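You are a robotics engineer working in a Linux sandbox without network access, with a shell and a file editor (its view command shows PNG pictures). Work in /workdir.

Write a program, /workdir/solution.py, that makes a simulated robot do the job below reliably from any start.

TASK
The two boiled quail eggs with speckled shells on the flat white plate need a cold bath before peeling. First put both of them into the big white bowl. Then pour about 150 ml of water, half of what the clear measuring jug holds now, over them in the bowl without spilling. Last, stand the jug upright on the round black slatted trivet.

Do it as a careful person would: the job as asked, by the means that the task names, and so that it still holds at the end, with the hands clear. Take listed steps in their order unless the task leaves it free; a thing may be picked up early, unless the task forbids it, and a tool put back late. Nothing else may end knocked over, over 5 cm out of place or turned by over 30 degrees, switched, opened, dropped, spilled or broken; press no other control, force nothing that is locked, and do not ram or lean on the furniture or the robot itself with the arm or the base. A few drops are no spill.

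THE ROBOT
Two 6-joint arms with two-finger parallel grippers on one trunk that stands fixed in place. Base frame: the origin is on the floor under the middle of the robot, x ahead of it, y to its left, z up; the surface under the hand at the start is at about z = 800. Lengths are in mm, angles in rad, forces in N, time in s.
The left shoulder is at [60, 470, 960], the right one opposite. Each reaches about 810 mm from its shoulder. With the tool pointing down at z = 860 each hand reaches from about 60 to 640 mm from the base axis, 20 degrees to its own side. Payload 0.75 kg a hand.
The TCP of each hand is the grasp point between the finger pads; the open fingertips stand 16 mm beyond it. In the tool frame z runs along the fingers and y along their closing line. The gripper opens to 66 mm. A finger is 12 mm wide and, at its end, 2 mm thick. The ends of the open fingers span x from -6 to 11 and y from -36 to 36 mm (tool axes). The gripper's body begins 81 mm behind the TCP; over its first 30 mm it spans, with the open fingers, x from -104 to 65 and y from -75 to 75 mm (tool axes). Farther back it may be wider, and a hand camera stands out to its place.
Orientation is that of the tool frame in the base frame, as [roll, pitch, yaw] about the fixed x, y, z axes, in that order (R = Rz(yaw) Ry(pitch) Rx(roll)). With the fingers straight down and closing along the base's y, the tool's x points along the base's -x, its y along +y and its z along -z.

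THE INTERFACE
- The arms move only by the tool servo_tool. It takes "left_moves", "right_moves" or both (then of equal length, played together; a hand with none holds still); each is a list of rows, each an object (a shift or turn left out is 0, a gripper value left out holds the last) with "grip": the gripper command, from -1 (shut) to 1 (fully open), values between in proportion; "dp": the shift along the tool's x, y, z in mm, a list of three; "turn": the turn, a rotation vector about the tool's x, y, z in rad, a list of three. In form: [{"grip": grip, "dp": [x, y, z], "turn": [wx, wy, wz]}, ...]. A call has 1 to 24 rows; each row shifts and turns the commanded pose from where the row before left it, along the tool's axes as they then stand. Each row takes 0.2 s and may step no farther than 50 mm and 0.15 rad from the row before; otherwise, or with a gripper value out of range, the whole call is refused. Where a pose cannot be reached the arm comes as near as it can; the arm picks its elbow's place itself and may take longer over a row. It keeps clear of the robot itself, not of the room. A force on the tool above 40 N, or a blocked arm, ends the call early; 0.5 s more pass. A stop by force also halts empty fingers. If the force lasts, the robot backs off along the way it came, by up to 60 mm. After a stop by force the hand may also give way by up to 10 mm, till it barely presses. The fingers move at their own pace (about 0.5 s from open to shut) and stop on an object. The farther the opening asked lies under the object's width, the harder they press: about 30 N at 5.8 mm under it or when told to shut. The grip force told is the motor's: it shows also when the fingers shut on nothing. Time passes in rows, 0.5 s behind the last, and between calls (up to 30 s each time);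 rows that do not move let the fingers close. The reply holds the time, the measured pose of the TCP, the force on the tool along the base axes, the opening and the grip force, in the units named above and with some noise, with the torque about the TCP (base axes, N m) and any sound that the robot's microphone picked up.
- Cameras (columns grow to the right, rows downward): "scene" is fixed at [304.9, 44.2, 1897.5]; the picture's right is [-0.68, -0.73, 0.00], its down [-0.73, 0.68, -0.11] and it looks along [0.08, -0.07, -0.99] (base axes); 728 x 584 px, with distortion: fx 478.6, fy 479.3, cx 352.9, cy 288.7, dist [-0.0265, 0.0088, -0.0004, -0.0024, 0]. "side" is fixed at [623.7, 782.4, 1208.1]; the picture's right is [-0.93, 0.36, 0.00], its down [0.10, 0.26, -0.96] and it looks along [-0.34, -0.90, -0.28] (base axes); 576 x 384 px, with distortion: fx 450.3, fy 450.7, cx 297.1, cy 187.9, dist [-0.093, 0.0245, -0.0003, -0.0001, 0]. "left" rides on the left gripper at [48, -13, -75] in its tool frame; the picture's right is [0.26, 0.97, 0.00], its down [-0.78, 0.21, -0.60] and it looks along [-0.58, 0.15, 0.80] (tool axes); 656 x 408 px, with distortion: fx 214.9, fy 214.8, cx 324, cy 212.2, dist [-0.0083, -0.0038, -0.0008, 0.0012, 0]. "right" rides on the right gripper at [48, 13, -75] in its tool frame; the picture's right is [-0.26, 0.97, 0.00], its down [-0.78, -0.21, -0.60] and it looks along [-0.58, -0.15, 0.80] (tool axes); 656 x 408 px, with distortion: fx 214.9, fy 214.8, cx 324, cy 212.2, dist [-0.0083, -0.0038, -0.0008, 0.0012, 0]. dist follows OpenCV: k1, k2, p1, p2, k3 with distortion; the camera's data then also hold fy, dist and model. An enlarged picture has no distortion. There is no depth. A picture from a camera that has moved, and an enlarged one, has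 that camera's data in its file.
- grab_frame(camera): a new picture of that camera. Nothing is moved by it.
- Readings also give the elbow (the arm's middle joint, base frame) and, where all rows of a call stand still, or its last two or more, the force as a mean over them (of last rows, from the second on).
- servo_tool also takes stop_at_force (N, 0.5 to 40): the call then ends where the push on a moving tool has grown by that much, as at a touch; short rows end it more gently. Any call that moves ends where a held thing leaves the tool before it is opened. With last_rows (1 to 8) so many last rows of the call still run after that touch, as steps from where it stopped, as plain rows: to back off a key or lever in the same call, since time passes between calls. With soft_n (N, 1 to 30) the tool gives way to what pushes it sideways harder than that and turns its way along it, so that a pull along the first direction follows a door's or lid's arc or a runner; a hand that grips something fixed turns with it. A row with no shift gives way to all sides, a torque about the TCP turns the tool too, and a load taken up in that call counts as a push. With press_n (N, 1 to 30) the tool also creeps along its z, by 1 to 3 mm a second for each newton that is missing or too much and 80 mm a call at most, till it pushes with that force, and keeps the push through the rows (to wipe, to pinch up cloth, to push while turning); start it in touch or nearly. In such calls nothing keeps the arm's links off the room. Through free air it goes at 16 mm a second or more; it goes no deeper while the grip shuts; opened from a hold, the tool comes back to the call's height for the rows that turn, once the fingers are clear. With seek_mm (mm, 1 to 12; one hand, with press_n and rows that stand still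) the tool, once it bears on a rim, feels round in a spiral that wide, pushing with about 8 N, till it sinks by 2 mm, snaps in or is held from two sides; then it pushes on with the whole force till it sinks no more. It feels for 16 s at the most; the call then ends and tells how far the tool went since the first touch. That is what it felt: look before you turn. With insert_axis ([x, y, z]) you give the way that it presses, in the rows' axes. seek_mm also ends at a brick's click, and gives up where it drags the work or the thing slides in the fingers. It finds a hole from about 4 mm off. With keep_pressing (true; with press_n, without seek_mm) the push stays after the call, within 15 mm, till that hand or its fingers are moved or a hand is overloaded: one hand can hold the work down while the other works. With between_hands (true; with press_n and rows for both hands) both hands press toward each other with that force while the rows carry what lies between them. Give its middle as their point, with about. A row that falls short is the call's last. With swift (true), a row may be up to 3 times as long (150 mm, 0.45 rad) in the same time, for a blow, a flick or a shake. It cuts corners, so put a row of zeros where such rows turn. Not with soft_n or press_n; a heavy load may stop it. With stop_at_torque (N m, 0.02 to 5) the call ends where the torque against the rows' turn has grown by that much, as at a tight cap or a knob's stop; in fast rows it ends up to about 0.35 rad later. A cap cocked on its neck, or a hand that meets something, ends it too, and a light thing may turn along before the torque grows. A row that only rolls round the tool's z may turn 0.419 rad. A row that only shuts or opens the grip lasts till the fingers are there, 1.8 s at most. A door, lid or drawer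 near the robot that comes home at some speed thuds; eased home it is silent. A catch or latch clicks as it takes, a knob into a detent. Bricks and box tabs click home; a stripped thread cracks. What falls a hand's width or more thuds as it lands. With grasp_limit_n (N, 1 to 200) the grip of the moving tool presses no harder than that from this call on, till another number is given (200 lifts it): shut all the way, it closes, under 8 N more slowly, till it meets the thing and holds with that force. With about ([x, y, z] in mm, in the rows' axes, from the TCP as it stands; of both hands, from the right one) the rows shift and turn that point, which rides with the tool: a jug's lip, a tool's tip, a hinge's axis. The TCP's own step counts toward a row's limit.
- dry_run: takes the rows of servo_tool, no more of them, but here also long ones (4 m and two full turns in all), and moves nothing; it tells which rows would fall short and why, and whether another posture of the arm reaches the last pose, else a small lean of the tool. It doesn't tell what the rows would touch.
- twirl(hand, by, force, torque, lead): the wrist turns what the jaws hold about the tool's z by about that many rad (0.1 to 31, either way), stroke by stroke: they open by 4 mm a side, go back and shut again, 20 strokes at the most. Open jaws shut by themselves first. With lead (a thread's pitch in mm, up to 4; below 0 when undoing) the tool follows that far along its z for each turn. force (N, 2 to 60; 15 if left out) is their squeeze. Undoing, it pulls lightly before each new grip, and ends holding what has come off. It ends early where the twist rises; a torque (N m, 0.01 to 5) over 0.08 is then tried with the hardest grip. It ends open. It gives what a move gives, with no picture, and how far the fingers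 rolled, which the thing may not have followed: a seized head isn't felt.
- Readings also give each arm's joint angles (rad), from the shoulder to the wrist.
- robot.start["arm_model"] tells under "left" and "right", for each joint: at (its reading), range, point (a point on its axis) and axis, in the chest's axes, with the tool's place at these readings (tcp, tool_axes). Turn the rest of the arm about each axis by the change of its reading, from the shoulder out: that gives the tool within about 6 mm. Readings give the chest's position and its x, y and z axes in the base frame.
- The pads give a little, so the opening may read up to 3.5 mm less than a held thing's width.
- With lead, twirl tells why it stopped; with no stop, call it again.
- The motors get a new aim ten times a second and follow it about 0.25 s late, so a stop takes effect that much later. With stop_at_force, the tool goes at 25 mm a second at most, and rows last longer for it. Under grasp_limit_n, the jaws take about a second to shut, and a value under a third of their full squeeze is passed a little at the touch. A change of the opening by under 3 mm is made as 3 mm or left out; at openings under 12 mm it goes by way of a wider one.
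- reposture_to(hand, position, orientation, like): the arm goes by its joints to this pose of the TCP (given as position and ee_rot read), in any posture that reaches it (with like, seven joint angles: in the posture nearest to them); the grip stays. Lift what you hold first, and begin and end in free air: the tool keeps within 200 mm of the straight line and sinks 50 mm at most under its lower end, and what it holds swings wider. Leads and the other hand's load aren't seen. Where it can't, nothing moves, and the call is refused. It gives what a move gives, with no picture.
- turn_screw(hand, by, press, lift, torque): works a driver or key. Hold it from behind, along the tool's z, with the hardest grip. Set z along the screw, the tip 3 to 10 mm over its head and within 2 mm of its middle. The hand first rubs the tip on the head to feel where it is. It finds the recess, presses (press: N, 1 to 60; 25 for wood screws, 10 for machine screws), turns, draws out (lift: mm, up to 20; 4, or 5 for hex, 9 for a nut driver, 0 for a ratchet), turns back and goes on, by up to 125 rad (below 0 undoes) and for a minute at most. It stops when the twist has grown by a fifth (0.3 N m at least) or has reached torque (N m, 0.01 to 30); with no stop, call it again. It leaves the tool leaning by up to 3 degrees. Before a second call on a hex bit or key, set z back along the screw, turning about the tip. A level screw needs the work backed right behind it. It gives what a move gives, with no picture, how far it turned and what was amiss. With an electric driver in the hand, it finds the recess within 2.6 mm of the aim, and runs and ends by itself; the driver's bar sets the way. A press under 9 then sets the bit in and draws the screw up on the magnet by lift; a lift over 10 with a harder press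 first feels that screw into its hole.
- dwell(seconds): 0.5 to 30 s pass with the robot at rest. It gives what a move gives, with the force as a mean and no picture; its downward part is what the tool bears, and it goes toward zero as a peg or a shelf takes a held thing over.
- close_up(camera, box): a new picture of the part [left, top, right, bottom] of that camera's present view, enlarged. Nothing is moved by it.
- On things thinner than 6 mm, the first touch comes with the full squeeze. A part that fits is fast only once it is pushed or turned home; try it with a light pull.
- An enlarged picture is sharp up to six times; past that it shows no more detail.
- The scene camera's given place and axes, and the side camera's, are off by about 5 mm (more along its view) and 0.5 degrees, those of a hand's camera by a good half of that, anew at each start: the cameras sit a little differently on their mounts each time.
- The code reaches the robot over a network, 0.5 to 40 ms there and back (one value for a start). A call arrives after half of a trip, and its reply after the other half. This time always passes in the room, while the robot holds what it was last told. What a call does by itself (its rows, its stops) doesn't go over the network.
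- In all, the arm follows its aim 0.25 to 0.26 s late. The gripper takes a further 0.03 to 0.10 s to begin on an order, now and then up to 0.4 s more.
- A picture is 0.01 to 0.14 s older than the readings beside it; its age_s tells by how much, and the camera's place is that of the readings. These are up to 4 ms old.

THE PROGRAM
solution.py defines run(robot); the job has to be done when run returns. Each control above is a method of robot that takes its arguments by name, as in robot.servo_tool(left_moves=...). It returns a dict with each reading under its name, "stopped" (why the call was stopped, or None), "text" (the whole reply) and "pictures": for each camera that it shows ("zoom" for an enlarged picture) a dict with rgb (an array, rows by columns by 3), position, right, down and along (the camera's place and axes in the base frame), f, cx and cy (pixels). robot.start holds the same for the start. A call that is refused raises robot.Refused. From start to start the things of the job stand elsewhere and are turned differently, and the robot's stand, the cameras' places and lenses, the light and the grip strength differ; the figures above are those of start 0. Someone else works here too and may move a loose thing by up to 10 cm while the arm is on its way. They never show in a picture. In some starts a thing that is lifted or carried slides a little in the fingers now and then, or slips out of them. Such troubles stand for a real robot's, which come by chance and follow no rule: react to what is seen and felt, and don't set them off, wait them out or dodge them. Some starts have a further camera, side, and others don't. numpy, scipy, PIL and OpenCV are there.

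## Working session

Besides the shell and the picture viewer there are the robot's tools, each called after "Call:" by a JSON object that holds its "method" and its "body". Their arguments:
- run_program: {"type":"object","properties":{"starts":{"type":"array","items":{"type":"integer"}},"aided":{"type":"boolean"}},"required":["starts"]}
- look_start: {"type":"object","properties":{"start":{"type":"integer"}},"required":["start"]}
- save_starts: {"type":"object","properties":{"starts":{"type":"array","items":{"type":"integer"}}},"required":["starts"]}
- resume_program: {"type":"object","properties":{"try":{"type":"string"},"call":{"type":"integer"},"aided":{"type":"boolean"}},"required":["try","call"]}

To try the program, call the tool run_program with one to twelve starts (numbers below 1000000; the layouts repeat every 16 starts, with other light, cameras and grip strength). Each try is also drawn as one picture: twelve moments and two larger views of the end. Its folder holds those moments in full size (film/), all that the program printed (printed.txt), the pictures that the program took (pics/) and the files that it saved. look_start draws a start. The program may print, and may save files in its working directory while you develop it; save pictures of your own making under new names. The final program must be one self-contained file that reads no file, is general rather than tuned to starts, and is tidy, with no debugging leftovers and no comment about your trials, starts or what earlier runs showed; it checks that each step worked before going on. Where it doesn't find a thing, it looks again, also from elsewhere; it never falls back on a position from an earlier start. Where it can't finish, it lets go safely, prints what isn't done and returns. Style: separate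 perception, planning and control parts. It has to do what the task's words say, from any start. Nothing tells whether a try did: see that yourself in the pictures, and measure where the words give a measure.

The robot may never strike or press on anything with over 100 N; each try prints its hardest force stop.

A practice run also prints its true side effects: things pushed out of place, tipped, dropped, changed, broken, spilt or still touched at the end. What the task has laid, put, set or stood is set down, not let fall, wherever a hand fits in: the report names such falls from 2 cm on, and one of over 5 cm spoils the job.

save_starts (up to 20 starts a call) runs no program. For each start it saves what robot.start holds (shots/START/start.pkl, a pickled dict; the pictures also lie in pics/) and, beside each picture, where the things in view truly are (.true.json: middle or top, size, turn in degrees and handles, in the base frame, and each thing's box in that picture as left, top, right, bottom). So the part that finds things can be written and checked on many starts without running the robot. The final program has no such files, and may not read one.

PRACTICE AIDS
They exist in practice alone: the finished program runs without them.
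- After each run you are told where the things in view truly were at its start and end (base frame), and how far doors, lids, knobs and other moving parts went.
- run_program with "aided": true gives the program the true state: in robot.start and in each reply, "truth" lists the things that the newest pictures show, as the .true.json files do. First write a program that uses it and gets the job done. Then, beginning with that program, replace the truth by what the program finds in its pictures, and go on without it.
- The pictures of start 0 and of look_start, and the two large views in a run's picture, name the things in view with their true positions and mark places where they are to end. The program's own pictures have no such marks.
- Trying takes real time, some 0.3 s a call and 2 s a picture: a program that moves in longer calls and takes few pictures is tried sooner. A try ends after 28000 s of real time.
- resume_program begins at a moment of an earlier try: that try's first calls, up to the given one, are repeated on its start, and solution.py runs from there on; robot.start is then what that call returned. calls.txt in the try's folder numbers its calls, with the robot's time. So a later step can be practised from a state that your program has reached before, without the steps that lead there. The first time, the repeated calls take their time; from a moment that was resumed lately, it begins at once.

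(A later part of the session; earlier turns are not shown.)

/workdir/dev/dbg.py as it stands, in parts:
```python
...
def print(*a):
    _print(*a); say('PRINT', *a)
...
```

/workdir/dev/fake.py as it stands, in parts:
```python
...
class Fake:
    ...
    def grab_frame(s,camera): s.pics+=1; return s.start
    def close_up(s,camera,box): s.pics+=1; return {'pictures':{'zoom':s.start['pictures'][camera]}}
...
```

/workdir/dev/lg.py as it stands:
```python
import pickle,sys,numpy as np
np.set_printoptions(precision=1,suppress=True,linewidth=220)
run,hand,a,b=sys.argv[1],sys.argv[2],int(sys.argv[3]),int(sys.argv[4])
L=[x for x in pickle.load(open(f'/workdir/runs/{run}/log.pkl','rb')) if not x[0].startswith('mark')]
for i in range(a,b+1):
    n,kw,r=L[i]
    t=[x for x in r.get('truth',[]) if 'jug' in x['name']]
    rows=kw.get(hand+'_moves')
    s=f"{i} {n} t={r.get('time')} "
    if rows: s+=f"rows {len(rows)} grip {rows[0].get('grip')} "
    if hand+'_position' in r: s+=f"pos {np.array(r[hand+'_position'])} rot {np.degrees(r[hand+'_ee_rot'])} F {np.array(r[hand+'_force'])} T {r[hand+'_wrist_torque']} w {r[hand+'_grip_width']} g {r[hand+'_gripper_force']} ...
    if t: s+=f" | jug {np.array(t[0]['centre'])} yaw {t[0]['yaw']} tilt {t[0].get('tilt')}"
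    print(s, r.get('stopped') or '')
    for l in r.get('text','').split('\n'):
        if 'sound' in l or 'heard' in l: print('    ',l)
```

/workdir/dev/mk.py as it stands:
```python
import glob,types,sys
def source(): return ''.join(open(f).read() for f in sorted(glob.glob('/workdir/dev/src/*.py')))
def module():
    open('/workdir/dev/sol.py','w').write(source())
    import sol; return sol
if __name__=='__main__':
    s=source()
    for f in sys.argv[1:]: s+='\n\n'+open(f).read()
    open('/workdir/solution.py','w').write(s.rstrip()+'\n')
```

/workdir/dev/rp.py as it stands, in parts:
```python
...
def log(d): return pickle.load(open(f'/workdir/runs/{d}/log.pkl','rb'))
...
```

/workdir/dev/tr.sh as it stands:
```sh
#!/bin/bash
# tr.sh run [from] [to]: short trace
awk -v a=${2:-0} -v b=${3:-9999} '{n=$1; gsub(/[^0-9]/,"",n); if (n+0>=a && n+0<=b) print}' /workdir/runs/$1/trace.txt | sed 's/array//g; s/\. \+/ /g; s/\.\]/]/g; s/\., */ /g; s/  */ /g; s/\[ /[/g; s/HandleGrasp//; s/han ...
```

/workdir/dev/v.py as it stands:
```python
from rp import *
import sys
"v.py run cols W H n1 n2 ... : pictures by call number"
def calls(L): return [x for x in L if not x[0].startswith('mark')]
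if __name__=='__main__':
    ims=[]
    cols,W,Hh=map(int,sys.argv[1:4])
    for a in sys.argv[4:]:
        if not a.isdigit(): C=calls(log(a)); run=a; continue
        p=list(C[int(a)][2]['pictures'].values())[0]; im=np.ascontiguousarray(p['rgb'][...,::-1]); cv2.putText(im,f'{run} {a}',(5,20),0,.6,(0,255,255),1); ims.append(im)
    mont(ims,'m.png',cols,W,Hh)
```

View /workdir/dev/m.png

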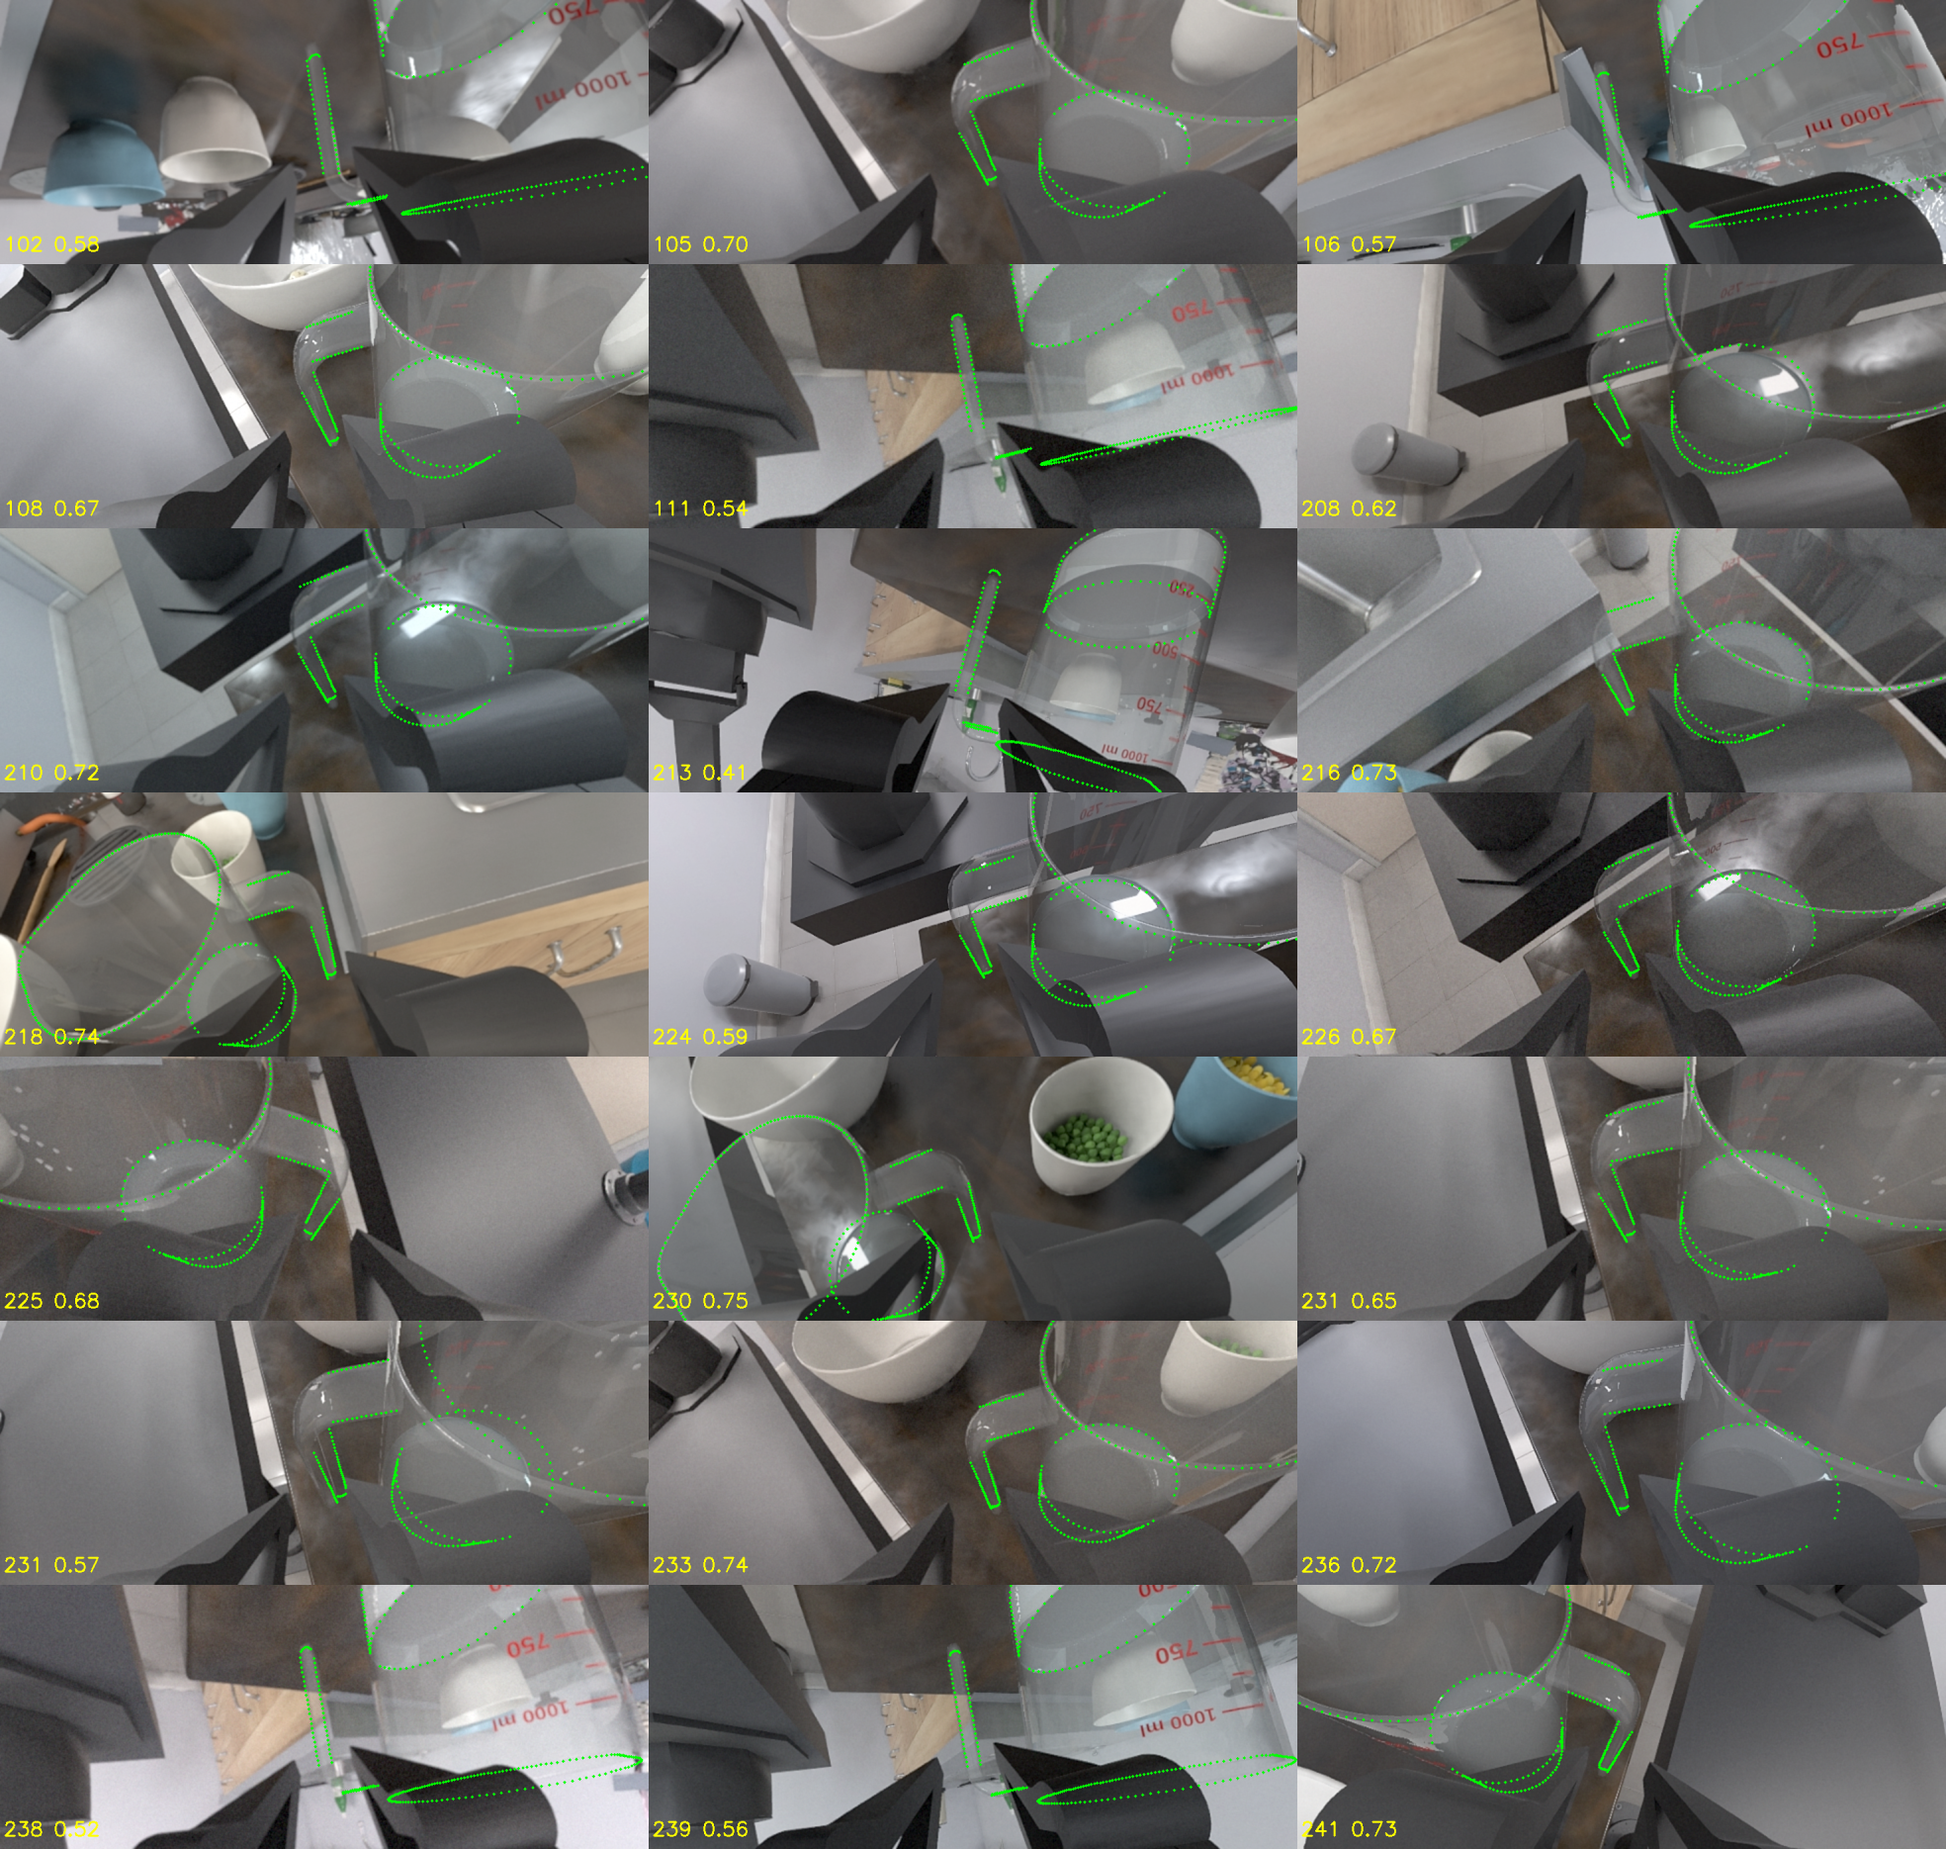

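```bash
cd /workdir/dev && awk 'length>120{print FILENAME": "FNR": "length}' src/*.py; time timeout 560 python fake.py 7 0,yaw 7,lift 7,pourstall,trivet,shallow 4,bowl 4,latebowl,eggslip,jugslip '7,nobowl!' 7,nobowl 2>&1 | tail -40; python mk.py dbg.py
```

```text
Looking again, because the egg is not in the fingers.
   FAULT latebowl
Looking again, because the bowl has been moved.
   egg let go [ 438. -107.  823.] from bowl 32
   egg let go [429. -62. 830.] from bowl 20
   FAULT jugslip
Looking again, because the jug has slipped out.
   jug let go [ 621. -143.  818.] gap 0
Done, with about 152 of 300 ml in the bowl.
   calls 153 pics 82 water 152 held [False, False] 5 s
== 7 {'nobowl': 'always'}
   FAULT nobowl
   FAULT nobowl
Looking again, because the dish is not under the hand.
   FAULT nobowl
   FAULT nobowl
Looking again, because the dish is not under the hand.
   FAULT nobowl
   FAULT nobowl
Looking again, because the dish is not under the hand.
   egg let go [379. 195. 821.] from bowl 235
   FAULT nobowl
   FAULT nobowl
Looking again, because the dish is not under the hand.
   FAULT nobowl
   FAULT nobowl
Looking again, because the dish is not under the hand.
   FAULT nobowl
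   FAULT nobowl
Looking again, because the dish is not under the hand.
   egg let go [379. 195. 823.] from bowl 235
Not done: the eggs are not both in the bowl; the water is not poured; the jug is not on the trivet.
   calls 58 pics 36 water 0 held [False, False] 2 s
== 7 {'nobowl': 1}
   FAULT nobowl
   egg let go [382. -60. 823.] from bowl 23
   egg let go [358. -20. 823.] from bowl 23
   jug let go [ 598. -108.  818.] gap 0
Done, with about 152 of 300 ml in the bowl.
   calls 119 pics 65 water 152 held [False, False] 2 s
real	0m30.646s
user	0m30.715s
sys	0m0.096s
```

Call:
{"method": "run_program", "body": {"starts": [231,320,323,324,326,327,329,330,331,332,333,337]}}

```text
start 231: the program ran to its end; ended at 228 s after 171 calls; force stops 0; side effects: none; picture: runs/037_start231/film.png
truly, at the start (base frame, mm): quail egg middle [379.0, 195.0, 819.0], turned -173.0 degrees; serving bowl middle [370.0, -40.0, 850.0], turned -90.0 degrees; quail egg middle [327.0, 177.0, 819.0], turned -141.0 degrees; measuring jug middle [336.0, -295.0, 872.0], turned 100.0 degrees; trivet middle [598.0, -108.0, 809.0], turned -1.0 degrees; side plate middle [380.0, 200.0, 810.0], turned -90.0 degrees; cup of peas middle [530.0, -340.0, 838.0], turned -90.0 degrees; right burner knob middle [539.0, 332.0, 851.0], turned to 0.0 degrees (shut 0.0, open 160.0)
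truly, at the end (base frame, mm): quail egg middle [388.0, -66.0, 821.0], turned -52.0 degrees; serving bowl middle [370.0, -40.0, 850.0], turned -90.0 degrees; quail egg middle [352.0, -20.0, 821.0], turned 121.0 degrees; measuring jug middle [592.0, -101.0, 890.0], turned -169.0 degrees; trivet middle [598.0, -108.0, 809.0], turned -1.0 degrees
truly, parts that move: right burner knob turns from 0 (shut) to 160 (open) degrees: 0 at the start, 0 to 0 on the way, 0 at the end; top counter unit drawer slides from 0 (shut) to 475 (open) mm: 0 at the start, 0 to 0 on the way, 0 at the end; second counter unit drawer slides from 0 (shut) to 475 (open) mm: 0 at the start, 0 to 0 on the way, 0 at the end; dial turns from 0 (shut) to 355 (open) degrees: 0 at the start, 0 to 0 on the way, 0 at the end
Done, with about 152 of 311 ml in the bowl.

start 320: the program ran to its end; ended at 234 s after 176 calls; force stops 0; side effects: none; picture: runs/037_start320/film.png
truly, at the start (base frame, mm): quail egg middle [441.0, 195.0, 819.0], turned -128.0 degrees; serving bowl middle [363.0, -56.0, 850.0], turned 1.0 degrees; quail egg middle [364.0, 260.0, 819.0], turned 88.0 degrees; measuring jug middle [290.0, -310.0, 872.0], turned -90.0 degrees; trivet middle [651.0, -71.0, 809.0], turned -152.0 degrees; side plate middle [380.0, 200.0, 810.0], turned -90.0 degrees; cup of peas middle [530.0, -340.0, 838.0], turned -90.0 degrees; right burner knob middle [539.0, 332.0, 851.0], turned to 0.0 degrees (shut 0.0, open 160.0)
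truly, at the end (base frame, mm): quail egg middle [356.0, -37.0, 821.0], turned -46.0 degrees; serving bowl middle [363.0, -56.0, 850.0], turned 1.0 degrees; quail egg middle [384.0, -74.0, 821.0], turned -76.0 degrees; measuring jug middle [644.0, -66.0, 890.0], turned 170.0 degrees; trivet middle [651.0, -71.0, 809.0], turned -152.0 degrees
truly, parts that move: right burner knob turns from 0 (shut) to 160 (open) degrees: 0 at the start, 0 to 0 on the way, 0 at the end; top counter unit drawer slides from 0 (shut) to 475 (open) mm: 0 at the start, 0 to 0 on the way, 0 at the end; second counter unit drawer slides from 0 (shut) to 475 (open) mm: 0 at the start, 0 to 0 on the way, 0 at the end; dial turns from 0 (shut) to 355 (open) degrees: 0 at the start, 0 to 0 on the way, 0 at the end
Done, with about 153 of 305 ml in the bowl.

start 323: the program ran to its end; ended at 225 s after 169 calls; force stops 0; side effects: none; picture: runs/037_start323/film.png
truly, at the start (base frame, mm): quail egg middle [486.0, 242.0, 819.0], turned -40.0 degrees; serving bowl middle [420.0, 10.0, 850.0], turned -90.0 degrees; quail egg middle [390.0, 213.0, 819.0], turned 86.0 degrees; measuring jug middle [396.0, -295.0, 872.0], turned 46.0 degrees; trivet middle [674.0, -79.0, 809.0], turned 8.0 degrees; side plate middle [430.0, 250.0, 810.0], turned -90.0 degrees; right burner knob middle [589.0, 382.0, 851.0], turned to 0.0 degrees (shut 0.0, open 160.0)
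truly, at the end (base frame, mm): quail egg middle [405.0, 24.0, 821.0], turned -50.0 degrees; serving bowl middle [420.0, 10.0, 850.0], turned -90.0 degrees; quail egg middle [436.0, -6.0, 821.0], turned 128.0 degrees; measuring jug middle [659.0, -70.0, 890.0], turned 172.0 degrees; trivet middle [674.0, -79.0, 809.0], turned 8.0 degrees
truly, parts that move: right burner knob turns from 0 (shut) to 160 (open) degrees: 0 at the start, 0 to 0 on the way, 0 at the end; top counter unit drawer slides from 0 (shut) to 475 (open) mm: 0 at the start, 0 to 0 on the way, 0 at the end; second counter unit drawer slides from 0 (shut) to 475 (open) mm: 0 at the start, 0 to 0 on the way, 0 at the end; dial turns from 0 (shut) to 355 (open) degrees: 0 at the start, 0 to 0 on the way, 0 at the end
Done, with about 155 of 313 ml in the bowl.

start 324: the program ran to its end; ended at 211 s after 163 calls; force stops 0; side effects: none; picture: runs/037_start324/film.png
truly, at the start (base frame, mm): quail egg middle [392.0, 219.0, 819.0], turned -23.0 degrees; serving bowl middle [370.0, -40.0, 850.0], turned -90.0 degrees; quail egg middle [389.0, 155.0, 819.0], turned -176.0 degrees; measuring jug middle [333.0, -348.0, 872.0], turned -69.0 degrees; trivet middle [621.0, -143.0, 809.0], turned 76.0 degrees; side plate middle [380.0, 200.0, 810.0], turned -90.0 degrees; right burner knob middle [539.0, 332.0, 851.0], turned to 0.0 degrees (shut 0.0, open 160.0)
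truly, at the end (base frame, mm): quail egg middle [384.0, -71.0, 821.0], turned -57.0 degrees; serving bowl middle [370.0, -40.0, 850.0], turned -90.0 degrees; quail egg middle [356.0, -19.0, 821.0], turned -76.0 degrees; measuring jug middle [609.0, -151.0, 890.0], turned -121.0 degrees; trivet middle [621.0, -143.0, 809.0], turned 76.0 degrees
truly, parts that move: right burner knob turns from 0 (shut) to 160 (open) degrees: 0 at the start, 0 to 0 on the way, 0 at the end; top counter unit drawer slides from 0 (shut) to 475 (open) mm: 0 at the start, 0 to 0 on the way, 0 at the end; second counter unit drawer slides from 0 (shut) to 475 (open) mm: 0 at the start, 0 to 0 on the way, 0 at the end; dial turns from 0 (shut) to 355 (open) degrees: 0 at the start, 0 to 0 on the way, 0 at the end
Done, with about 141 of 280 ml in the bowl.

start 326: the program ran to its end; ended at 219 s after 162 calls; force stops 0; side effects: none; picture: runs/037_start326/film.png
truly, at the start (base frame, mm): quail egg middle [434.0, 87.0, 819.0], turned -112.0 degrees; serving bowl middle [370.0, -140.0, 850.0], turned -90.0 degrees; quail egg middle [352.0, 136.0, 819.0], turned -176.0 degrees; measuring jug middle [334.0, -424.0, 872.0], turned -19.0 degrees; trivet middle [694.0, -186.0, 809.0], turned -12.0 degrees; side plate middle [380.0, 100.0, 810.0], turned -90.0 degrees; cup of peas middle [530.0, -440.0, 838.0], turned -90.0 degrees; right burner knob middle [539.0, 232.0, 851.0], turned to 0.0 degrees (shut 0.0, open 160.0); cup of sweetcorn middle [655.0, -485.0, 838.0], turned -90.0 degrees
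truly, at the end (base frame, mm): quail egg middle [351.0, -135.0, 821.0], turned -126.0 degrees; serving bowl middle [370.0, -140.0, 850.0], turned -90.0 degrees; quail egg middle [384.0, -170.0, 821.0], turned -71.0 degrees; measuring jug middle [684.0, -196.0, 890.0], turned -117.0 degrees; trivet middle [694.0, -186.0, 809.0], turned -12.0 degrees
truly, parts that move: right burner knob turns from 0 (shut) to 160 (open) degrees: 0 at the start, 0 to 0 on the way, 0 at the end; top counter unit drawer slides from 0 (shut) to 475 (open) mm: 0 at the start, 0 to 0 on the way, 0 at the end; second counter unit drawer slides from 0 (shut) to 475 (open) mm: 0 at the start, 0 to 0 on the way, 0 at the end; dial turns from 0 (shut) to 355 (open) degrees: 0 at the start, 0 to 0 on the way, 0 at the end
Done, with about 159 of 307 ml in the bowl.

start 327: the program ran to its end; ended at 231 s after 174 calls; force stops 0; side effects: none; picture: runs/037_start327/film.png
truly, at the start (base frame, mm): quail egg middle [379.0, 195.0, 819.0], turned -173.0 degrees; serving bowl middle [370.0, -40.0, 850.0], turned -90.0 degrees; quail egg middle [327.0, 177.0, 819.0], turned -141.0 degrees; measuring jug middle [336.0, -295.0, 872.0], turned 100.0 degrees; trivet middle [598.0, -108.0, 809.0], turned -1.0 degrees; side plate middle [380.0, 200.0, 810.0], turned -90.0 degrees; right burner knob middle [539.0, 332.0, 851.0], turned to 0.0 degrees (shut 0.0, open 160.0); cup of peas middle [530.0, -340.0, 838.0], turned -90.0 degrees
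truly, at the end (base frame, mm): quail egg middle [388.0, -69.0, 821.0], turned -66.0 degrees; serving bowl middle [370.0, -40.0, 850.0], turned -90.0 degrees; quail egg middle [354.0, -19.0, 821.0], turned 121.0 degrees; measuring jug middle [584.0, -99.0, 890.0], turned -164.0 degrees; trivet middle [598.0, -108.0, 809.0], turned -1.0 degrees
truly, parts that move: right burner knob turns from 0 (shut) to 160 (open) degrees: 0 at the start, 0 to 0 on the way, 0 at the end; top counter unit drawer slides from 0 (shut) to 475 (open) mm: 0 at the start, 0 to 0 on the way, 0 at the end; second counter unit drawer slides from 0 (shut) to 475 (open) mm: 0 at the start, 0 to 0 on the way, 0 at the end; dial turns from 0 (shut) to 355 (open) degrees: 0 at the start, 0 to 0 on the way, 0 at the end
Done, with about 149 of 289 ml in the bowl.

start 329: the program ran to its end; ended at 241 s after 174 calls; force stops 0; side effects: none; picture: runs/037_start329/film.png
truly, at the start (base frame, mm): quail egg middle [325.0, 271.0, 819.0], turned -81.0 degrees; serving bowl middle [370.0, 60.0, 850.0], turned -90.0 degrees; quail egg middle [394.0, 243.0, 819.0], turned 32.0 degrees; measuring jug middle [362.0, -239.0, 872.0], turned 149.0 degrees; trivet middle [620.0, 20.0, 809.0], turned 0.0 degrees; side plate middle [380.0, 300.0, 810.0], turned -90.0 degrees; right burner knob middle [539.0, 432.0, 851.0], turned to 0.0 degrees (shut 0.0, open 160.0); cup of peas middle [530.0, -240.0, 838.0], turned -90.0 degrees
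truly, at the end (base frame, mm): quail egg middle [391.0, 75.0, 821.0], turned -56.0 degrees; serving bowl middle [370.0, 60.0, 850.0], turned -90.0 degrees; quail egg middle [343.0, 61.0, 821.0], turned 138.0 degrees; measuring jug middle [605.0, 35.0, 890.0], turned -176.0 degrees; trivet middle [620.0, 20.0, 809.0], turned 0.0 degrees
truly, parts that move: right burner knob turns from 0 (shut) to 160 (open) degrees: 0 at the start, 0 to 0 on the way, 0 at the end; top counter unit drawer slides from 0 (shut) to 475 (open) mm: 0 at the start, 0 to 0 on the way, 0 at the end; second counter unit drawer slides from 0 (shut) to 475 (open) mm: 0 at the start, 0 to 0 on the way, 0 at the end; dial turns from 0 (shut) to 355 (open) degrees: 0 at the start, 0 to 0 on the way, 0 at the end
Done, with about 153 of 309 ml in the bowl.

start 330: the program ran to its end; ended at 228 s after 173 calls; force stops 0; side effects: none; picture: runs/037_start330/film.png
truly, at the start (base frame, mm): quail egg middle [363.0, 50.0, 819.0], turned -19.0 degrees; serving bowl middle [370.0, -140.0, 850.0], turned -90.0 degrees; quail egg middle [381.0, 140.0, 819.0], turned 51.0 degrees; measuring jug middle [370.0, -455.0, 872.0], turned -91.0 degrees; trivet middle [694.0, -188.0, 809.0], turned -65.0 degrees; left burner knob middle [539.0, 600.0, 851.0], turned to 0.0 degrees (shut 0.0, open 160.0); skimmer middle [735.0, 513.0, 1042.0], turned -121.0 degrees; cup of peas middle [530.0, -440.0, 838.0], turned -90.0 degrees; right burner knob middle [539.0, 232.0, 851.0], turned to 0.0 degrees (shut 0.0, open 160.0); aluminium pot middle [765.0, 600.0, 984.0], turned -90.0 degrees; gas stove middle [736.0, 410.0, 855.0], turned -90.0 degrees; quail egg middle [794.0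, 577.0, 979.0], turned -166.0 degrees; quail egg middle [776.0, 648.0, 985.0], turned 58.0 degrees; quail egg middle [785.0, 620.0, 975.0], turned -61.0 degrees; pan support middle [765.0, 587.0, 910.0], turned -90.0 degrees; quail egg middle [803.0, 610.0, 993.0], turned 118.0 degrees
truly, at the end (base frame, mm): quail egg middle [380.0, -124.0, 821.0], turned 15.0 degrees; serving bowl middle [370.0, -140.0, 850.0], turned -90.0 degrees; quail egg middle [380.0, -173.0, 821.0], turned -78.0 degrees; measuring jug middle [689.0, -201.0, 890.0], turned -109.0 degrees; trivet middle [694.0, -188.0, 809.0], turned -65.0 degrees
truly, parts that move: left burner knob turns from 0 (shut) to 160 (open) degrees: 0 at the start, 0 to 0 on the way, 0 at the end; right burner knob turns from 0 (shut) to 160 (open) degrees: 0 at the start, 0 to 0 on the way, 0 at the end; top counter unit drawer slides from 0 (shut) to 475 (open) mm: 0 at the start, 0 to 0 on the way, 0 at the end; second counter unit drawer slides from 0 (shut) to 475 (open) mm: 0 at the start, 0 to 0 on the way, 0 at the end; dial turns from 0 (shut) to 355 (open) degrees: 0 at the start, 0 to 0 on the way, 0 at the end
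Done, with about 156 of 299 ml in the bowl.

start 331: the program ran to its end; ended at 221 s after 172 calls; force stops 0; side effects: none; picture: runs/037_start331/film.png
truly, at the start (base frame, mm): quail egg middle [426.0, 230.0, 819.0], turned -99.0 degrees; serving bowl middle [381.0, -74.0, 850.0], turned -7.0 degrees; quail egg middle [348.0, 221.0, 819.0], turned 28.0 degrees; measuring jug middle [324.0, -338.0, 872.0], turned 101.0 degrees; trivet middle [647.0, -108.0, 809.0], turned -93.0 degrees; side plate middle [380.0, 200.0, 810.0], turned -90.0 degrees; cup of peas middle [530.0, -340.0, 838.0], turned -90.0 degrees; right burner knob middle [539.0, 332.0, 851.0], turned to 0.0 degrees (shut 0.0, open 160.0)
truly, at the end (base frame, mm): quail egg middle [387.0, -63.0, 821.0], turned -66.0 degrees; serving bowl middle [381.0, -74.0, 850.0], turned -7.0 degrees; quail egg middle [395.0, -96.0, 821.0], turned 123.0 degrees; measuring jug middle [641.0, -103.0, 890.0], turned 157.0 degrees; trivet middle [647.0, -108.0, 809.0], turned -93.0 degrees
truly, parts that move: right burner knob turns from 0 (shut) to 160 (open) degrees: 0 at the start, 0 to 0 on the way, 0 at the end; top counter unit drawer slides from 0 (shut) to 475 (open) mm: 0 at the start, 0 to 0 on the way, 0 at the end; second counter unit drawer slides from 0 (shut) to 475 (open) mm: 0 at the start, 0 to 0 on the way, 0 at the end; dial turns from 0 (shut) to 355 (open) degrees: 0 at the start, 0 to 0 on the way, 0 at the end
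Done, with about 152 of 296 ml in the bowl.

start 332: the program ran to its end; ended at 279 s after 202 calls; force stops 0; side effects: none; picture: runs/037_start332/film.png
truly, at the start (base frame, mm): quail egg middle [426.0, 300.0, 819.0], turned -48.0 degrees; serving bowl middle [370.0, 60.0, 850.0], turned -90.0 degrees; quail egg middle [359.0, 248.0, 819.0], turned 81.0 degrees; measuring jug middle [340.0, -177.0, 872.0], turned 157.0 degrees; trivet middle [631.0, 22.0, 809.0], turned 84.0 degrees; side plate middle [380.0, 300.0, 810.0], turned -90.0 degrees; cup of peas middle [530.0, -240.0, 838.0], turned -90.0 degrees; right burner knob middle [539.0, 432.0, 851.0], turned to 0.0 degrees (shut 0.0, open 160.0)
truly, at the end (base frame, mm): quail egg middle [392.0, 72.0, 821.0], turned -53.0 degrees; serving bowl middle [370.0, 60.0, 850.0], turned -90.0 degrees; quail egg middle [342.0, 64.0, 821.0], turned 154.0 degrees; measuring jug middle [624.0, 22.0, 890.0], turned 177.0 degrees; trivet middle [631.0, 22.0, 809.0], turned 84.0 degrees
truly, parts that move: right burner knob turns from 0 (shut) to 160 (open) degrees: 0 at the start, 0 to 0 on the way, 0 at the end; top counter unit drawer slides from 0 (shut) to 475 (open) mm: 0 at the start, 0 to 0 on the way, 0 at the end; second counter unit drawer slides from 0 (shut) to 475 (open) mm: 0 at the start, 0 to 0 on the way, 0 at the end; dial turns from 0 (shut) to 355 (open) degrees: 0 at the start, 0 to 0 on the way, 0 at the end
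Looking again, because the right arm was stopped.
Done, with about 157 of 299 ml in the bowl.

start 333: the program ran to its end; ended at 320 s after 210 calls; force stops 0; side effects: none; picture: runs/037_start333/film.png
truly, at the start (base frame, mm): quail egg middle [434.0, 427.0, 819.0], turned 1.0 degrees; serving bowl middle [370.0, 150.0, 850.0], turned -178.0 degrees; quail egg middle [377.0, 384.0, 819.0], turned 136.0 degrees; measuring jug middle [352.0, -144.0, 872.0], turned 77.0 degrees; trivet middle [692.0, 124.0, 809.0], turned -33.0 degrees; side plate middle [380.0, 400.0, 810.0], turned -90.0 degrees; right burner knob middle [539.0, 532.0, 851.0], turned to 0.0 degrees (shut 0.0, open 160.0)
truly, at the end (base frame, mm): quail egg middle [367.0, 175.0, 821.0], turned -85.0 degrees; serving bowl middle [370.0, 150.0, 850.0], turned -178.0 degrees; quail egg middle [354.0, 131.0, 821.0], turned -44.0 degrees; measuring jug middle [685.0, 110.0, 890.0], turned -143.0 degrees; trivet middle [692.0, 124.0, 809.0], turned -33.0 degrees
truly, parts that move: right burner knob turns from 0 (shut) to 160 (open) degrees: 0 at the start, 0 to 0 on the way, 0 at the end; top counter unit drawer slides from 0 (shut) to 475 (open) mm: 0 at the start, 0 to 0 on the way, 0 at the end; second counter unit drawer slides from 0 (shut) to 475 (open) mm: 0 at the start, 0 to 0 on the way, 0 at the end; dial turns from 0 (shut) to 355 (open) degrees: 0 at the start, 0 to 0 on the way, 0 at the end
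Done, with about 148 of 281 ml in the bowl.

start 337: the program ran to its end; ended at 314 s after 218 calls; force stops 0; side effects: none; picture: runs/037_start337/film.png
truly, at the start (base frame, mm): quail egg middle [402.0, 376.0, 819.0], turned -61.0 degrees; serving bowl middle [370.0, 160.0, 850.0], turned -90.0 degrees; quail egg middle [340.0, 392.0, 819.0], turned -142.0 degrees; measuring jug middle [359.0, -106.0, 872.0], turned 118.0 degrees; trivet middle [616.0, 128.0, 809.0], turned -1.0 degrees; side plate middle [380.0, 400.0, 810.0], turned -90.0 degrees; right burner knob middle [539.0, 532.0, 851.0], turned to 0.0 degrees (shut 0.0, open 160.0)
truly, at the end (base frame, mm): quail egg middle [354.0, 145.0, 821.0], turned 135.0 degrees; serving bowl middle [370.0, 160.0, 850.0], turned -90.0 degrees; quail egg middle [375.0, 182.0, 821.0], turned -75.0 degrees; measuring jug middle [607.0, 126.0, 890.0], turned -112.0 degrees; trivet middle [616.0, 128.0, 809.0], turned -1.0 degrees
truly, parts that move: right burner knob turns from 0 (shut) to 160 (open) degrees: 0 at the start, 0 to 0 on the way, 0 at the end; top counter unit drawer slides from 0 (shut) to 475 (open) mm: 0 at the start, 0 to 0 on the way, 0 at the end; second counter unit drawer slides from 0 (shut) to 475 (open) mm: 0 at the start, 0 to 0 on the way, 0 at the end; dial turns from 0 (shut) to 355 (open) degrees: 0 at the start, 0 to 0 on the way, 0 at the end
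Done, with about 154 of 298 ml in the bowl.
```

```bash
cd /workdir/dev && ./tr.sh 037_start332 60 140; grep -n "STOP\|AGAIN" /workdir/runs/037_*/trace.txt; grep -h "closed" /workdir/runs/037_*/trace.txt | awk '$3<20{printf "%s ",$3}'
```

```text
[62] reach [340 64 850] miss [-1.2 0.2 -0.2] [-0.2 -0 -0.3] lag [-1 1 -8] w 25.8
[64] reach [340 64 832] miss [-0.2 0.7 0.9] [-0.2 -0.2 0.3] lag [-2 2 -8] w 25.8
[66] reach [340 64 950] miss [1.5 -2.9 10 ] [-1.7 -1.4 0 ] lag [1 -2 16] w 37.6
[74] SURVEY bowl [361 62 898] plate [370 303 818] trivet [622 28 818] jug [348 -181 800] -23 eggs [([384 75]), ([335 65])] cups 2
[74] PLAN 3.27 ('right', side=1, pitch=1.08, skew=0.12, flip=False) pour 30 rest [622 28 818] -10 h 935.0
[77] error right [-7.7 7.3 -2.1] [1.6 -3.5 -0.8] at [218 -261 1062]
[77] content 292
[78] reach [245 -199 1008] miss [1 1.8 -7.1] [-0.6 1.1 -0.2] lag [1 1 -6] w 28.1
[80] reach [245 -199 918] miss [-1.3 -1.1 1.4] [-0.3 -0.1 0 ] lag [-3 -1 -5] w 28.1
[81] error right [-5.9 1.7 -8.2] [-1.6 -4.6 -2.4] at [249 -204 911]
[81] content 292
[83] reach [245 -199 918] miss [1.7 0 1.4] [-0 -0.3 0 ] lag [2 1 -2] w 28.1
[84] error right [-6.3 2 -8.6] [-1.4 -4.4 -2.9] at [243 -199 916]
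[84] content 292
[87] reach [260 -147 889] miss [-0.8 0.8 0.1] [0.3 0.1 0 ] lag [1 3 -3] w 28.1
[89] closed 9.5
[90] reach [260 -147 924] miss [3.8 4 1.3] [0.9 -2.3 0.5] lag [3 3 13] w 10.3
[91] STOP stopped in row 6 (right hand): the held thing left the tool; the commanded pose is now the measured one
[91] PRINT AGAIN the right arm was stopped.
[98] SURVEY bowl [361 62 898] plate [370 303 818] trivet [622 28 818] jug [325 -127 800] -45 eggs [([384 75]), ([335 65])] cups 2
[98] PLAN 3.51 ('right', side=1, pitch=0.96, skew=0.0, flip=False) pour 0 rest [622 28 818] 0 h 873.0
[101] error right [-10.7 1.5 -3.9] [0 -1 3.5] at [159 -143 1062]
[101] content 299
[102] reach [221 -98 1015] miss [0.9 0.1 -5.5] [-0.4 -0 0.2] lag [1 0 -4] w 28.1
[104] reach [221 -98 925] miss [-0.4 -1.1 2.1] [0.3 0.4 -0.4] lag [1 -3 -3] w 28.1
[105] error right [-10.3 -2.9 -5.8] [-0.6 -0.6 1.6] at [222 -101 921]
[105] content 299
[108] reach [257 -62 889] miss [0.8 0 -0.9] [0.1 -0.2 -0.3] lag [2 2 -1] w 28.1
[110] closed 9.9
[111] reach [257 -62 924] miss [1.5 6.2 11.1] [2.1 -1.7 1.1] lag [1 5 21] w 10.3
[114] water 0 
[114] before [-10.3 -2.9 -5.8] [-0.6 -0.6 1.6]
[115] held [-6.7 -3.3 -5.8] [-0.6 -0.6 1.6] 
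[119] water 0 
[122] water 0 
[125] water 0 
[128] water 0 
[131] water 0 
[134] water 0 
[137] water 0 
[140] water 0 
/workdir/runs/037_start332/trace.txt:49:[91]    STOP stopped in row 6 (right hand): the held thing left the tool; the commanded pose is now the measured one
9.9 9.6 9.6 9.6 9.5 9.8 9.8 9.5 9.9 9.5 9.9 9.9 9.9 9.7 9.7 
```

View /workdir/runs/037_start332/film.png

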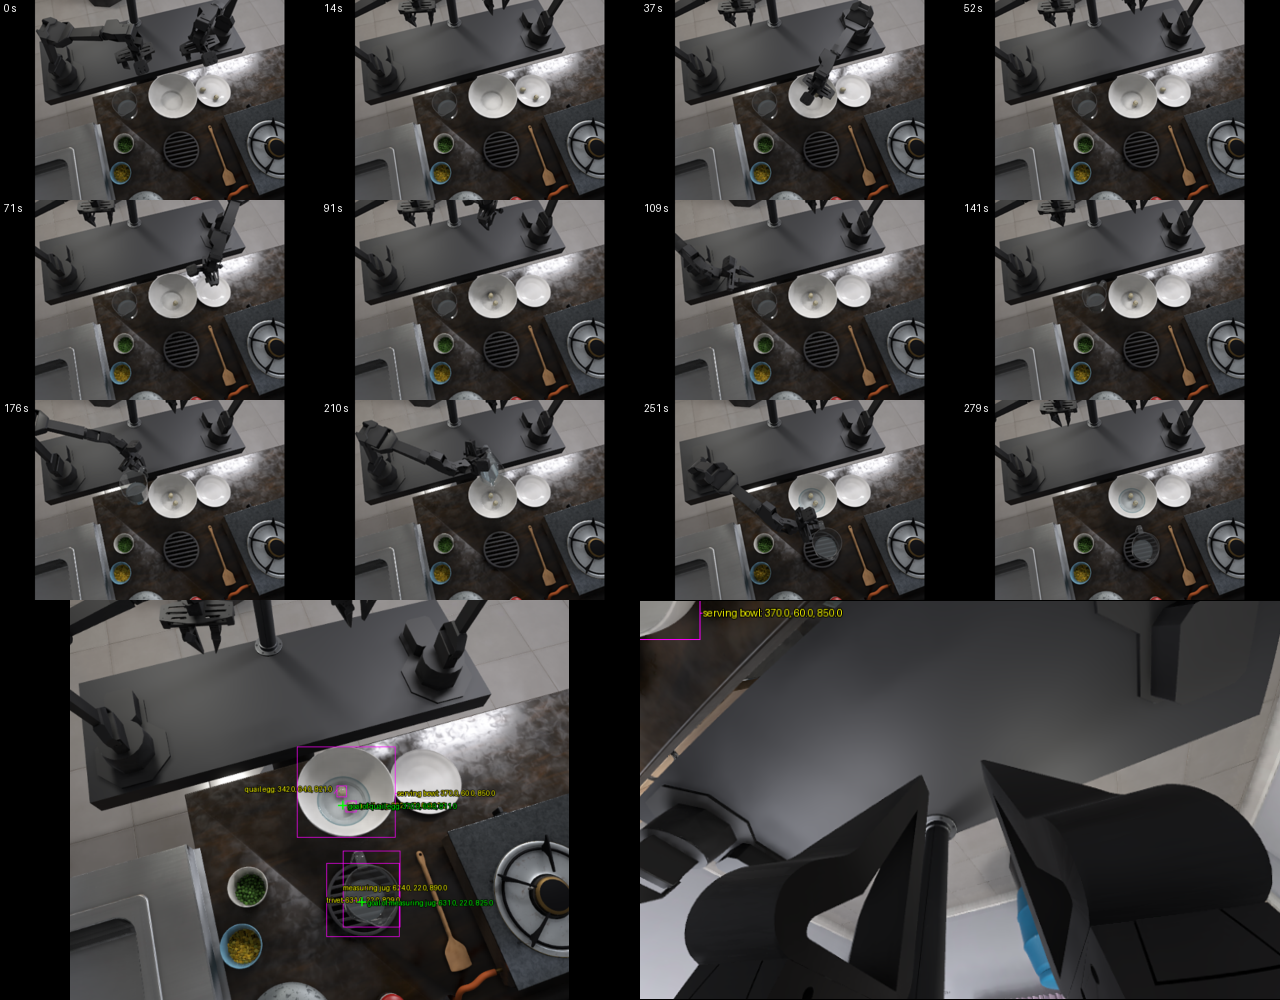

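```bash
cd /workdir/dev && python lg.py 037_start332 right 86 93; python - <<'E'
from v import *
for run,ks in (('037_start332',(88,89,90)),('036_start231',(86,87,88)),('037_start231',(86,87,88,89,90,91))):
    C=calls(log(run))
    for k in ks:
        n,kw,r=C[k]
        if 'right_position' in r: print(run,k,n,r['time'],r['right_position'],r['right_grip_width'],r['right_gripper_force'],r['right_force'],r['stopped'],[l for l in r['text'].split('\n') if 'sound' in l.lower() or 'heard' in l.lower()])
E
./tr.sh 037_start231 74 100
```

```text
86 servo_tool t=128.7 rows 3 grip None pos [ 261.3 -166.8  906.9] rot [ 170.    61.5 -111.7] F [-6.7 -9.1  3.6] T [0.26, -0.02, 0.24] w 28.1 g 0.0 
87 servo_tool t=129.8 rows 3 grip None pos [ 267.3 -149.5  897.5] rot [ 170.5   61.6 -111.1] F [-7.6 -8.4  7.2] T [-0.34, -0.09, -0.22] w 28.1 g 0.0 
88 servo_tool t=130.7 rows 1 grip -1.0 pos [ 267.6 -148.6  897.9] rot [ 170.1   61.8 -111.7] F [-5.4 -7.5  3.3] T [0.17, 0.03, 0.06] w 9.5 g 22.1 
89 dwell t=131.7 pos [ 267.7 -148.5  897.9] rot [ 170.1   61.8 -111.7] F [-5.  -6.5  4.2] T [0.14, 0.04, 0.01] w 9.5 g 21.8 
90 servo_tool t=134.0 rows 9 grip None pos [ 262.7 -152.7  931.3] rot [ 177.1   60.  -105.6] F [  1.6  -1.6 -16.2] T [0.32, 0.4, 0.13] w 10.3 g 21.4 
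91 servo_tool t=136.1 rows 14 grip None pos [ 265.  -150.4  970.6] rot [-179.9   61.2 -102.8] F [-0.7  2.6  3.4] T [-0.25, -0.12, -0.21] w 0.0 g 17.5 stopped in row 6 (right hand): the held thing left the tool; the commanded pose is now the measured one
92 servo_tool t=141.0 rows 22 grip None pos [  33.2 -181.4 1127.9] rot [180.   -0.1 -16.1] F [  2.2 -11.  -10.7] T [0.29, 0.07, 0.07] w 0.0 g 17.1 
93 grab_frame t=None  
037_start332 88 servo_tool 130.7 [267.6, -148.6, 897.9] 9.5 22.1 [-5.4, -7.5, 3.3] None []
037_start332 89 dwell 131.7 [267.7, -148.5, 897.9] 9.5 21.8 [-5.0, -6.5, 4.2] None []
037_start332 90 servo_tool 134.0 [262.7, -152.7, 931.3] 10.3 21.4 [1.6, -1.6, -16.2] None []
036_start231 86 servo_tool 116.2 [327.7, -234.8, 886.9] 9.8 23.9 [-6.0, -8.2, 1.8] None []
036_start231 87 dwell 117.2 [327.7, -234.7, 886.9] 9.8 24.6 [-6.2, -7.8, 2.9] None []
036_start231 88 servo_tool 119.5 [322.4, -239.1, 921.3] 9.9 24.0 [1.4, -1.4, -16.1] None []
037_start231 86 servo_tool 127.5 [336.0, -229.0, 886.1] 9.9 23.9 [-3.8, 2.4, 9.9] None []
037_start231 87 dwell 128.6 [336.0, -229.0, 886.1] 9.9 23.7 [-3.6, 2.6, 9.4] None []
037_start231 88 servo_tool 130.9 [329.6, -235.7, 917.8] 9.7 24.3 [0.8, -2.2, -15.3] None []
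037_start231 89 servo_tool 134.0 [332.1, -229.1, 1016.1] 9.7 24.1 [-0.2, 0.5, -16.0] None []
037_start231 90 servo_tool 139.3 [216.8, -100.6, 1021.1] 10.5 23.9 [7.9, 13.8, -4.3] None []
037_start231 91 servo_tool 140.4 [204.0, -104.1, 1021.9] 10.5 24.0 [8.3, 14.0, -3.6] None []
[74] error right [-9.9 10.1 5.8] [1.7 -4 4.3] at [185 -222 1080]
[74] content 311
[75] reach [265 -221 1019] miss [2.1 -0.6 -6 ] [-1 -0.3 -0 ] lag [2 -0 -5] w 28.0
[77] reach [265 -221 929] miss [-1.9 -1.4 -0.1] [-0.2 0.3 0.1] lag [-2 -3 -7] w 28.0
[78] error right [-19.5 20.1 3.9] [1 -2.6 6.4] at [257 -209 927]
[78] content 311
[80] reach [265 -221 929] miss [-0.2 1.3 4.8] [0.9 -0.1 0.2] lag [-1 -3 0] w 28.0
[81] error right [-20.6 19.6 6.6] [0.6 -3 7.2] at [264 -223 927]
[81] content 311
[85] reach [312 -212 889] miss [-2.1 -3.5 -3.6] [0.1 0.9 -0.8] lag [0 -2 -7] w 28.0
[87] closed 9.9
[88] reach [312 -212 924] miss [2.8 3.7 -0.2] [0.2 -1.4 1 ] lag [2 3 12] w 9.7
[92] water 0 
[92] before [-20.6 19.6 6.6] [0.6 -3 7.2]
[93] held [-20.6 19.6 6.6] [0.6 -3 7.2] 
[97] water 0 
[100] water 0 
```

```bash
cd /workdir/dev && sed -n 86,114p /workdir/runs/037_start332/calls.txt; cat > /workdir/solution.py <<'E'
def run(robot):
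    robot.grab_frame(camera='right')
    robot.close_up(camera='right', box=[200, 80, 460, 242])
E
```

```text
86 128.7 s servo_tool
87 129.8 s servo_tool
88 130.7 s servo_tool
89 131.7 s dwell
90 134.0 s servo_tool
91 136.1 s servo_tool
92 141.0 s servo_tool
93 141.1 s grab_frame
94 142.4 s close_up
95 142.7 s close_up
96 142.9 s close_up
97 142.9 s close_up
98 143.0 s close_up
99 147.2 s servo_tool
100 151.5 s servo_tool
101 151.5 s grab_frame
102 156.7 s servo_tool
103 158.2 s servo_tool
104 158.9 s servo_tool
105 158.9 s grab_frame
106 165.9 s servo_tool
107 167.0 s servo_tool
108 168.1 s servo_tool
109 169.1 s servo_tool
110 170.1 s dwell
111 172.2 s servo_tool
112 175.7 s servo_tool
113 179.2 s servo_tool
114 179.2 s close_up
```

Call:
{"method": "resume_program", "body": {"try": "037_start332", "call": 90}}

```text
start 332: the program ran to its end; ended at 134 s after 2 calls; force stops 0; side effects: jug is still touched; picture: runs/038_start332/film.png
truly, at the start (base frame, mm): quail egg middle [426.0, 300.0, 819.0], turned -48.0 degrees; serving bowl middle [370.0, 60.0, 850.0], turned -90.0 degrees; quail egg middle [359.0, 248.0, 819.0], turned 81.0 degrees; measuring jug middle [340.0, -177.0, 872.0], turned 157.0 degrees; trivet middle [631.0, 22.0, 809.0], turned 84.0 degrees; side plate middle [380.0, 300.0, 810.0], turned -90.0 degrees; cup of peas middle [530.0, -240.0, 838.0], turned -90.0 degrees; right burner knob middle [539.0, 432.0, 851.0], turned to 0.0 degrees (shut 0.0, open 160.0)
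truly, at the end (base frame, mm): quail egg middle [392.0, 72.0, 821.0], turned -53.0 degrees; serving bowl middle [370.0, 60.0, 850.0], turned -90.0 degrees; quail egg middle [342.0, 64.0, 821.0], turned 154.0 degrees; measuring jug middle [341.0, -158.0, 886.0], turned 167.0 degrees; trivet middle [631.0, 22.0, 809.0], turned 84.0 degrees; cup of peas middle [530.0, -240.0, 838.0], turned -90.0 degrees; cup of sweetcorn middle [655.0, -285.0, 838.0], turned -90.0 degrees
truly, parts that move: right burner knob turns from 0 (shut) to 160 (open) degrees: 0 at the start, 0 to 0 on the way, 0 at the end
```

Call:
{"method": "resume_program", "body": {"try": "037_start332", "call": 111}}

```text
start 332: the program ran to its end; ended at 172 s after 2 calls; force stops 0; side effects: jug is still touched; picture: runs/039_start332/film.png
truly, at the start (base frame, mm): quail egg middle [426.0, 300.0, 819.0], turned -48.0 degrees; serving bowl middle [370.0, 60.0, 850.0], turned -90.0 degrees; quail egg middle [359.0, 248.0, 819.0], turned 81.0 degrees; measuring jug middle [340.0, -177.0, 872.0], turned 157.0 degrees; trivet middle [631.0, 22.0, 809.0], turned 84.0 degrees; side plate middle [380.0, 300.0, 810.0], turned -90.0 degrees; cup of peas middle [530.0, -240.0, 838.0], turned -90.0 degrees; right burner knob middle [539.0, 432.0, 851.0], turned to 0.0 degrees (shut 0.0, open 160.0)
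truly, at the end (base frame, mm): quail egg middle [392.0, 72.0, 821.0], turned -53.0 degrees; serving bowl middle [370.0, 60.0, 850.0], turned -90.0 degrees; quail egg middle [342.0, 64.0, 821.0], turned 154.0 degrees; measuring jug middle [322.0, -120.0, 895.0], turned 136.0 degrees; trivet middle [631.0, 22.0, 809.0], turned 84.0 degrees; cup of peas middle [530.0, -240.0, 838.0], turned -90.0 degrees; side plate middle [380.0, 300.0, 810.0], turned -90.0 degrees
truly, parts that move: right burner knob turns from 0 (shut) to 160 (open) degrees: 0 at the start, 0 to 0 on the way, 0 at the end
```

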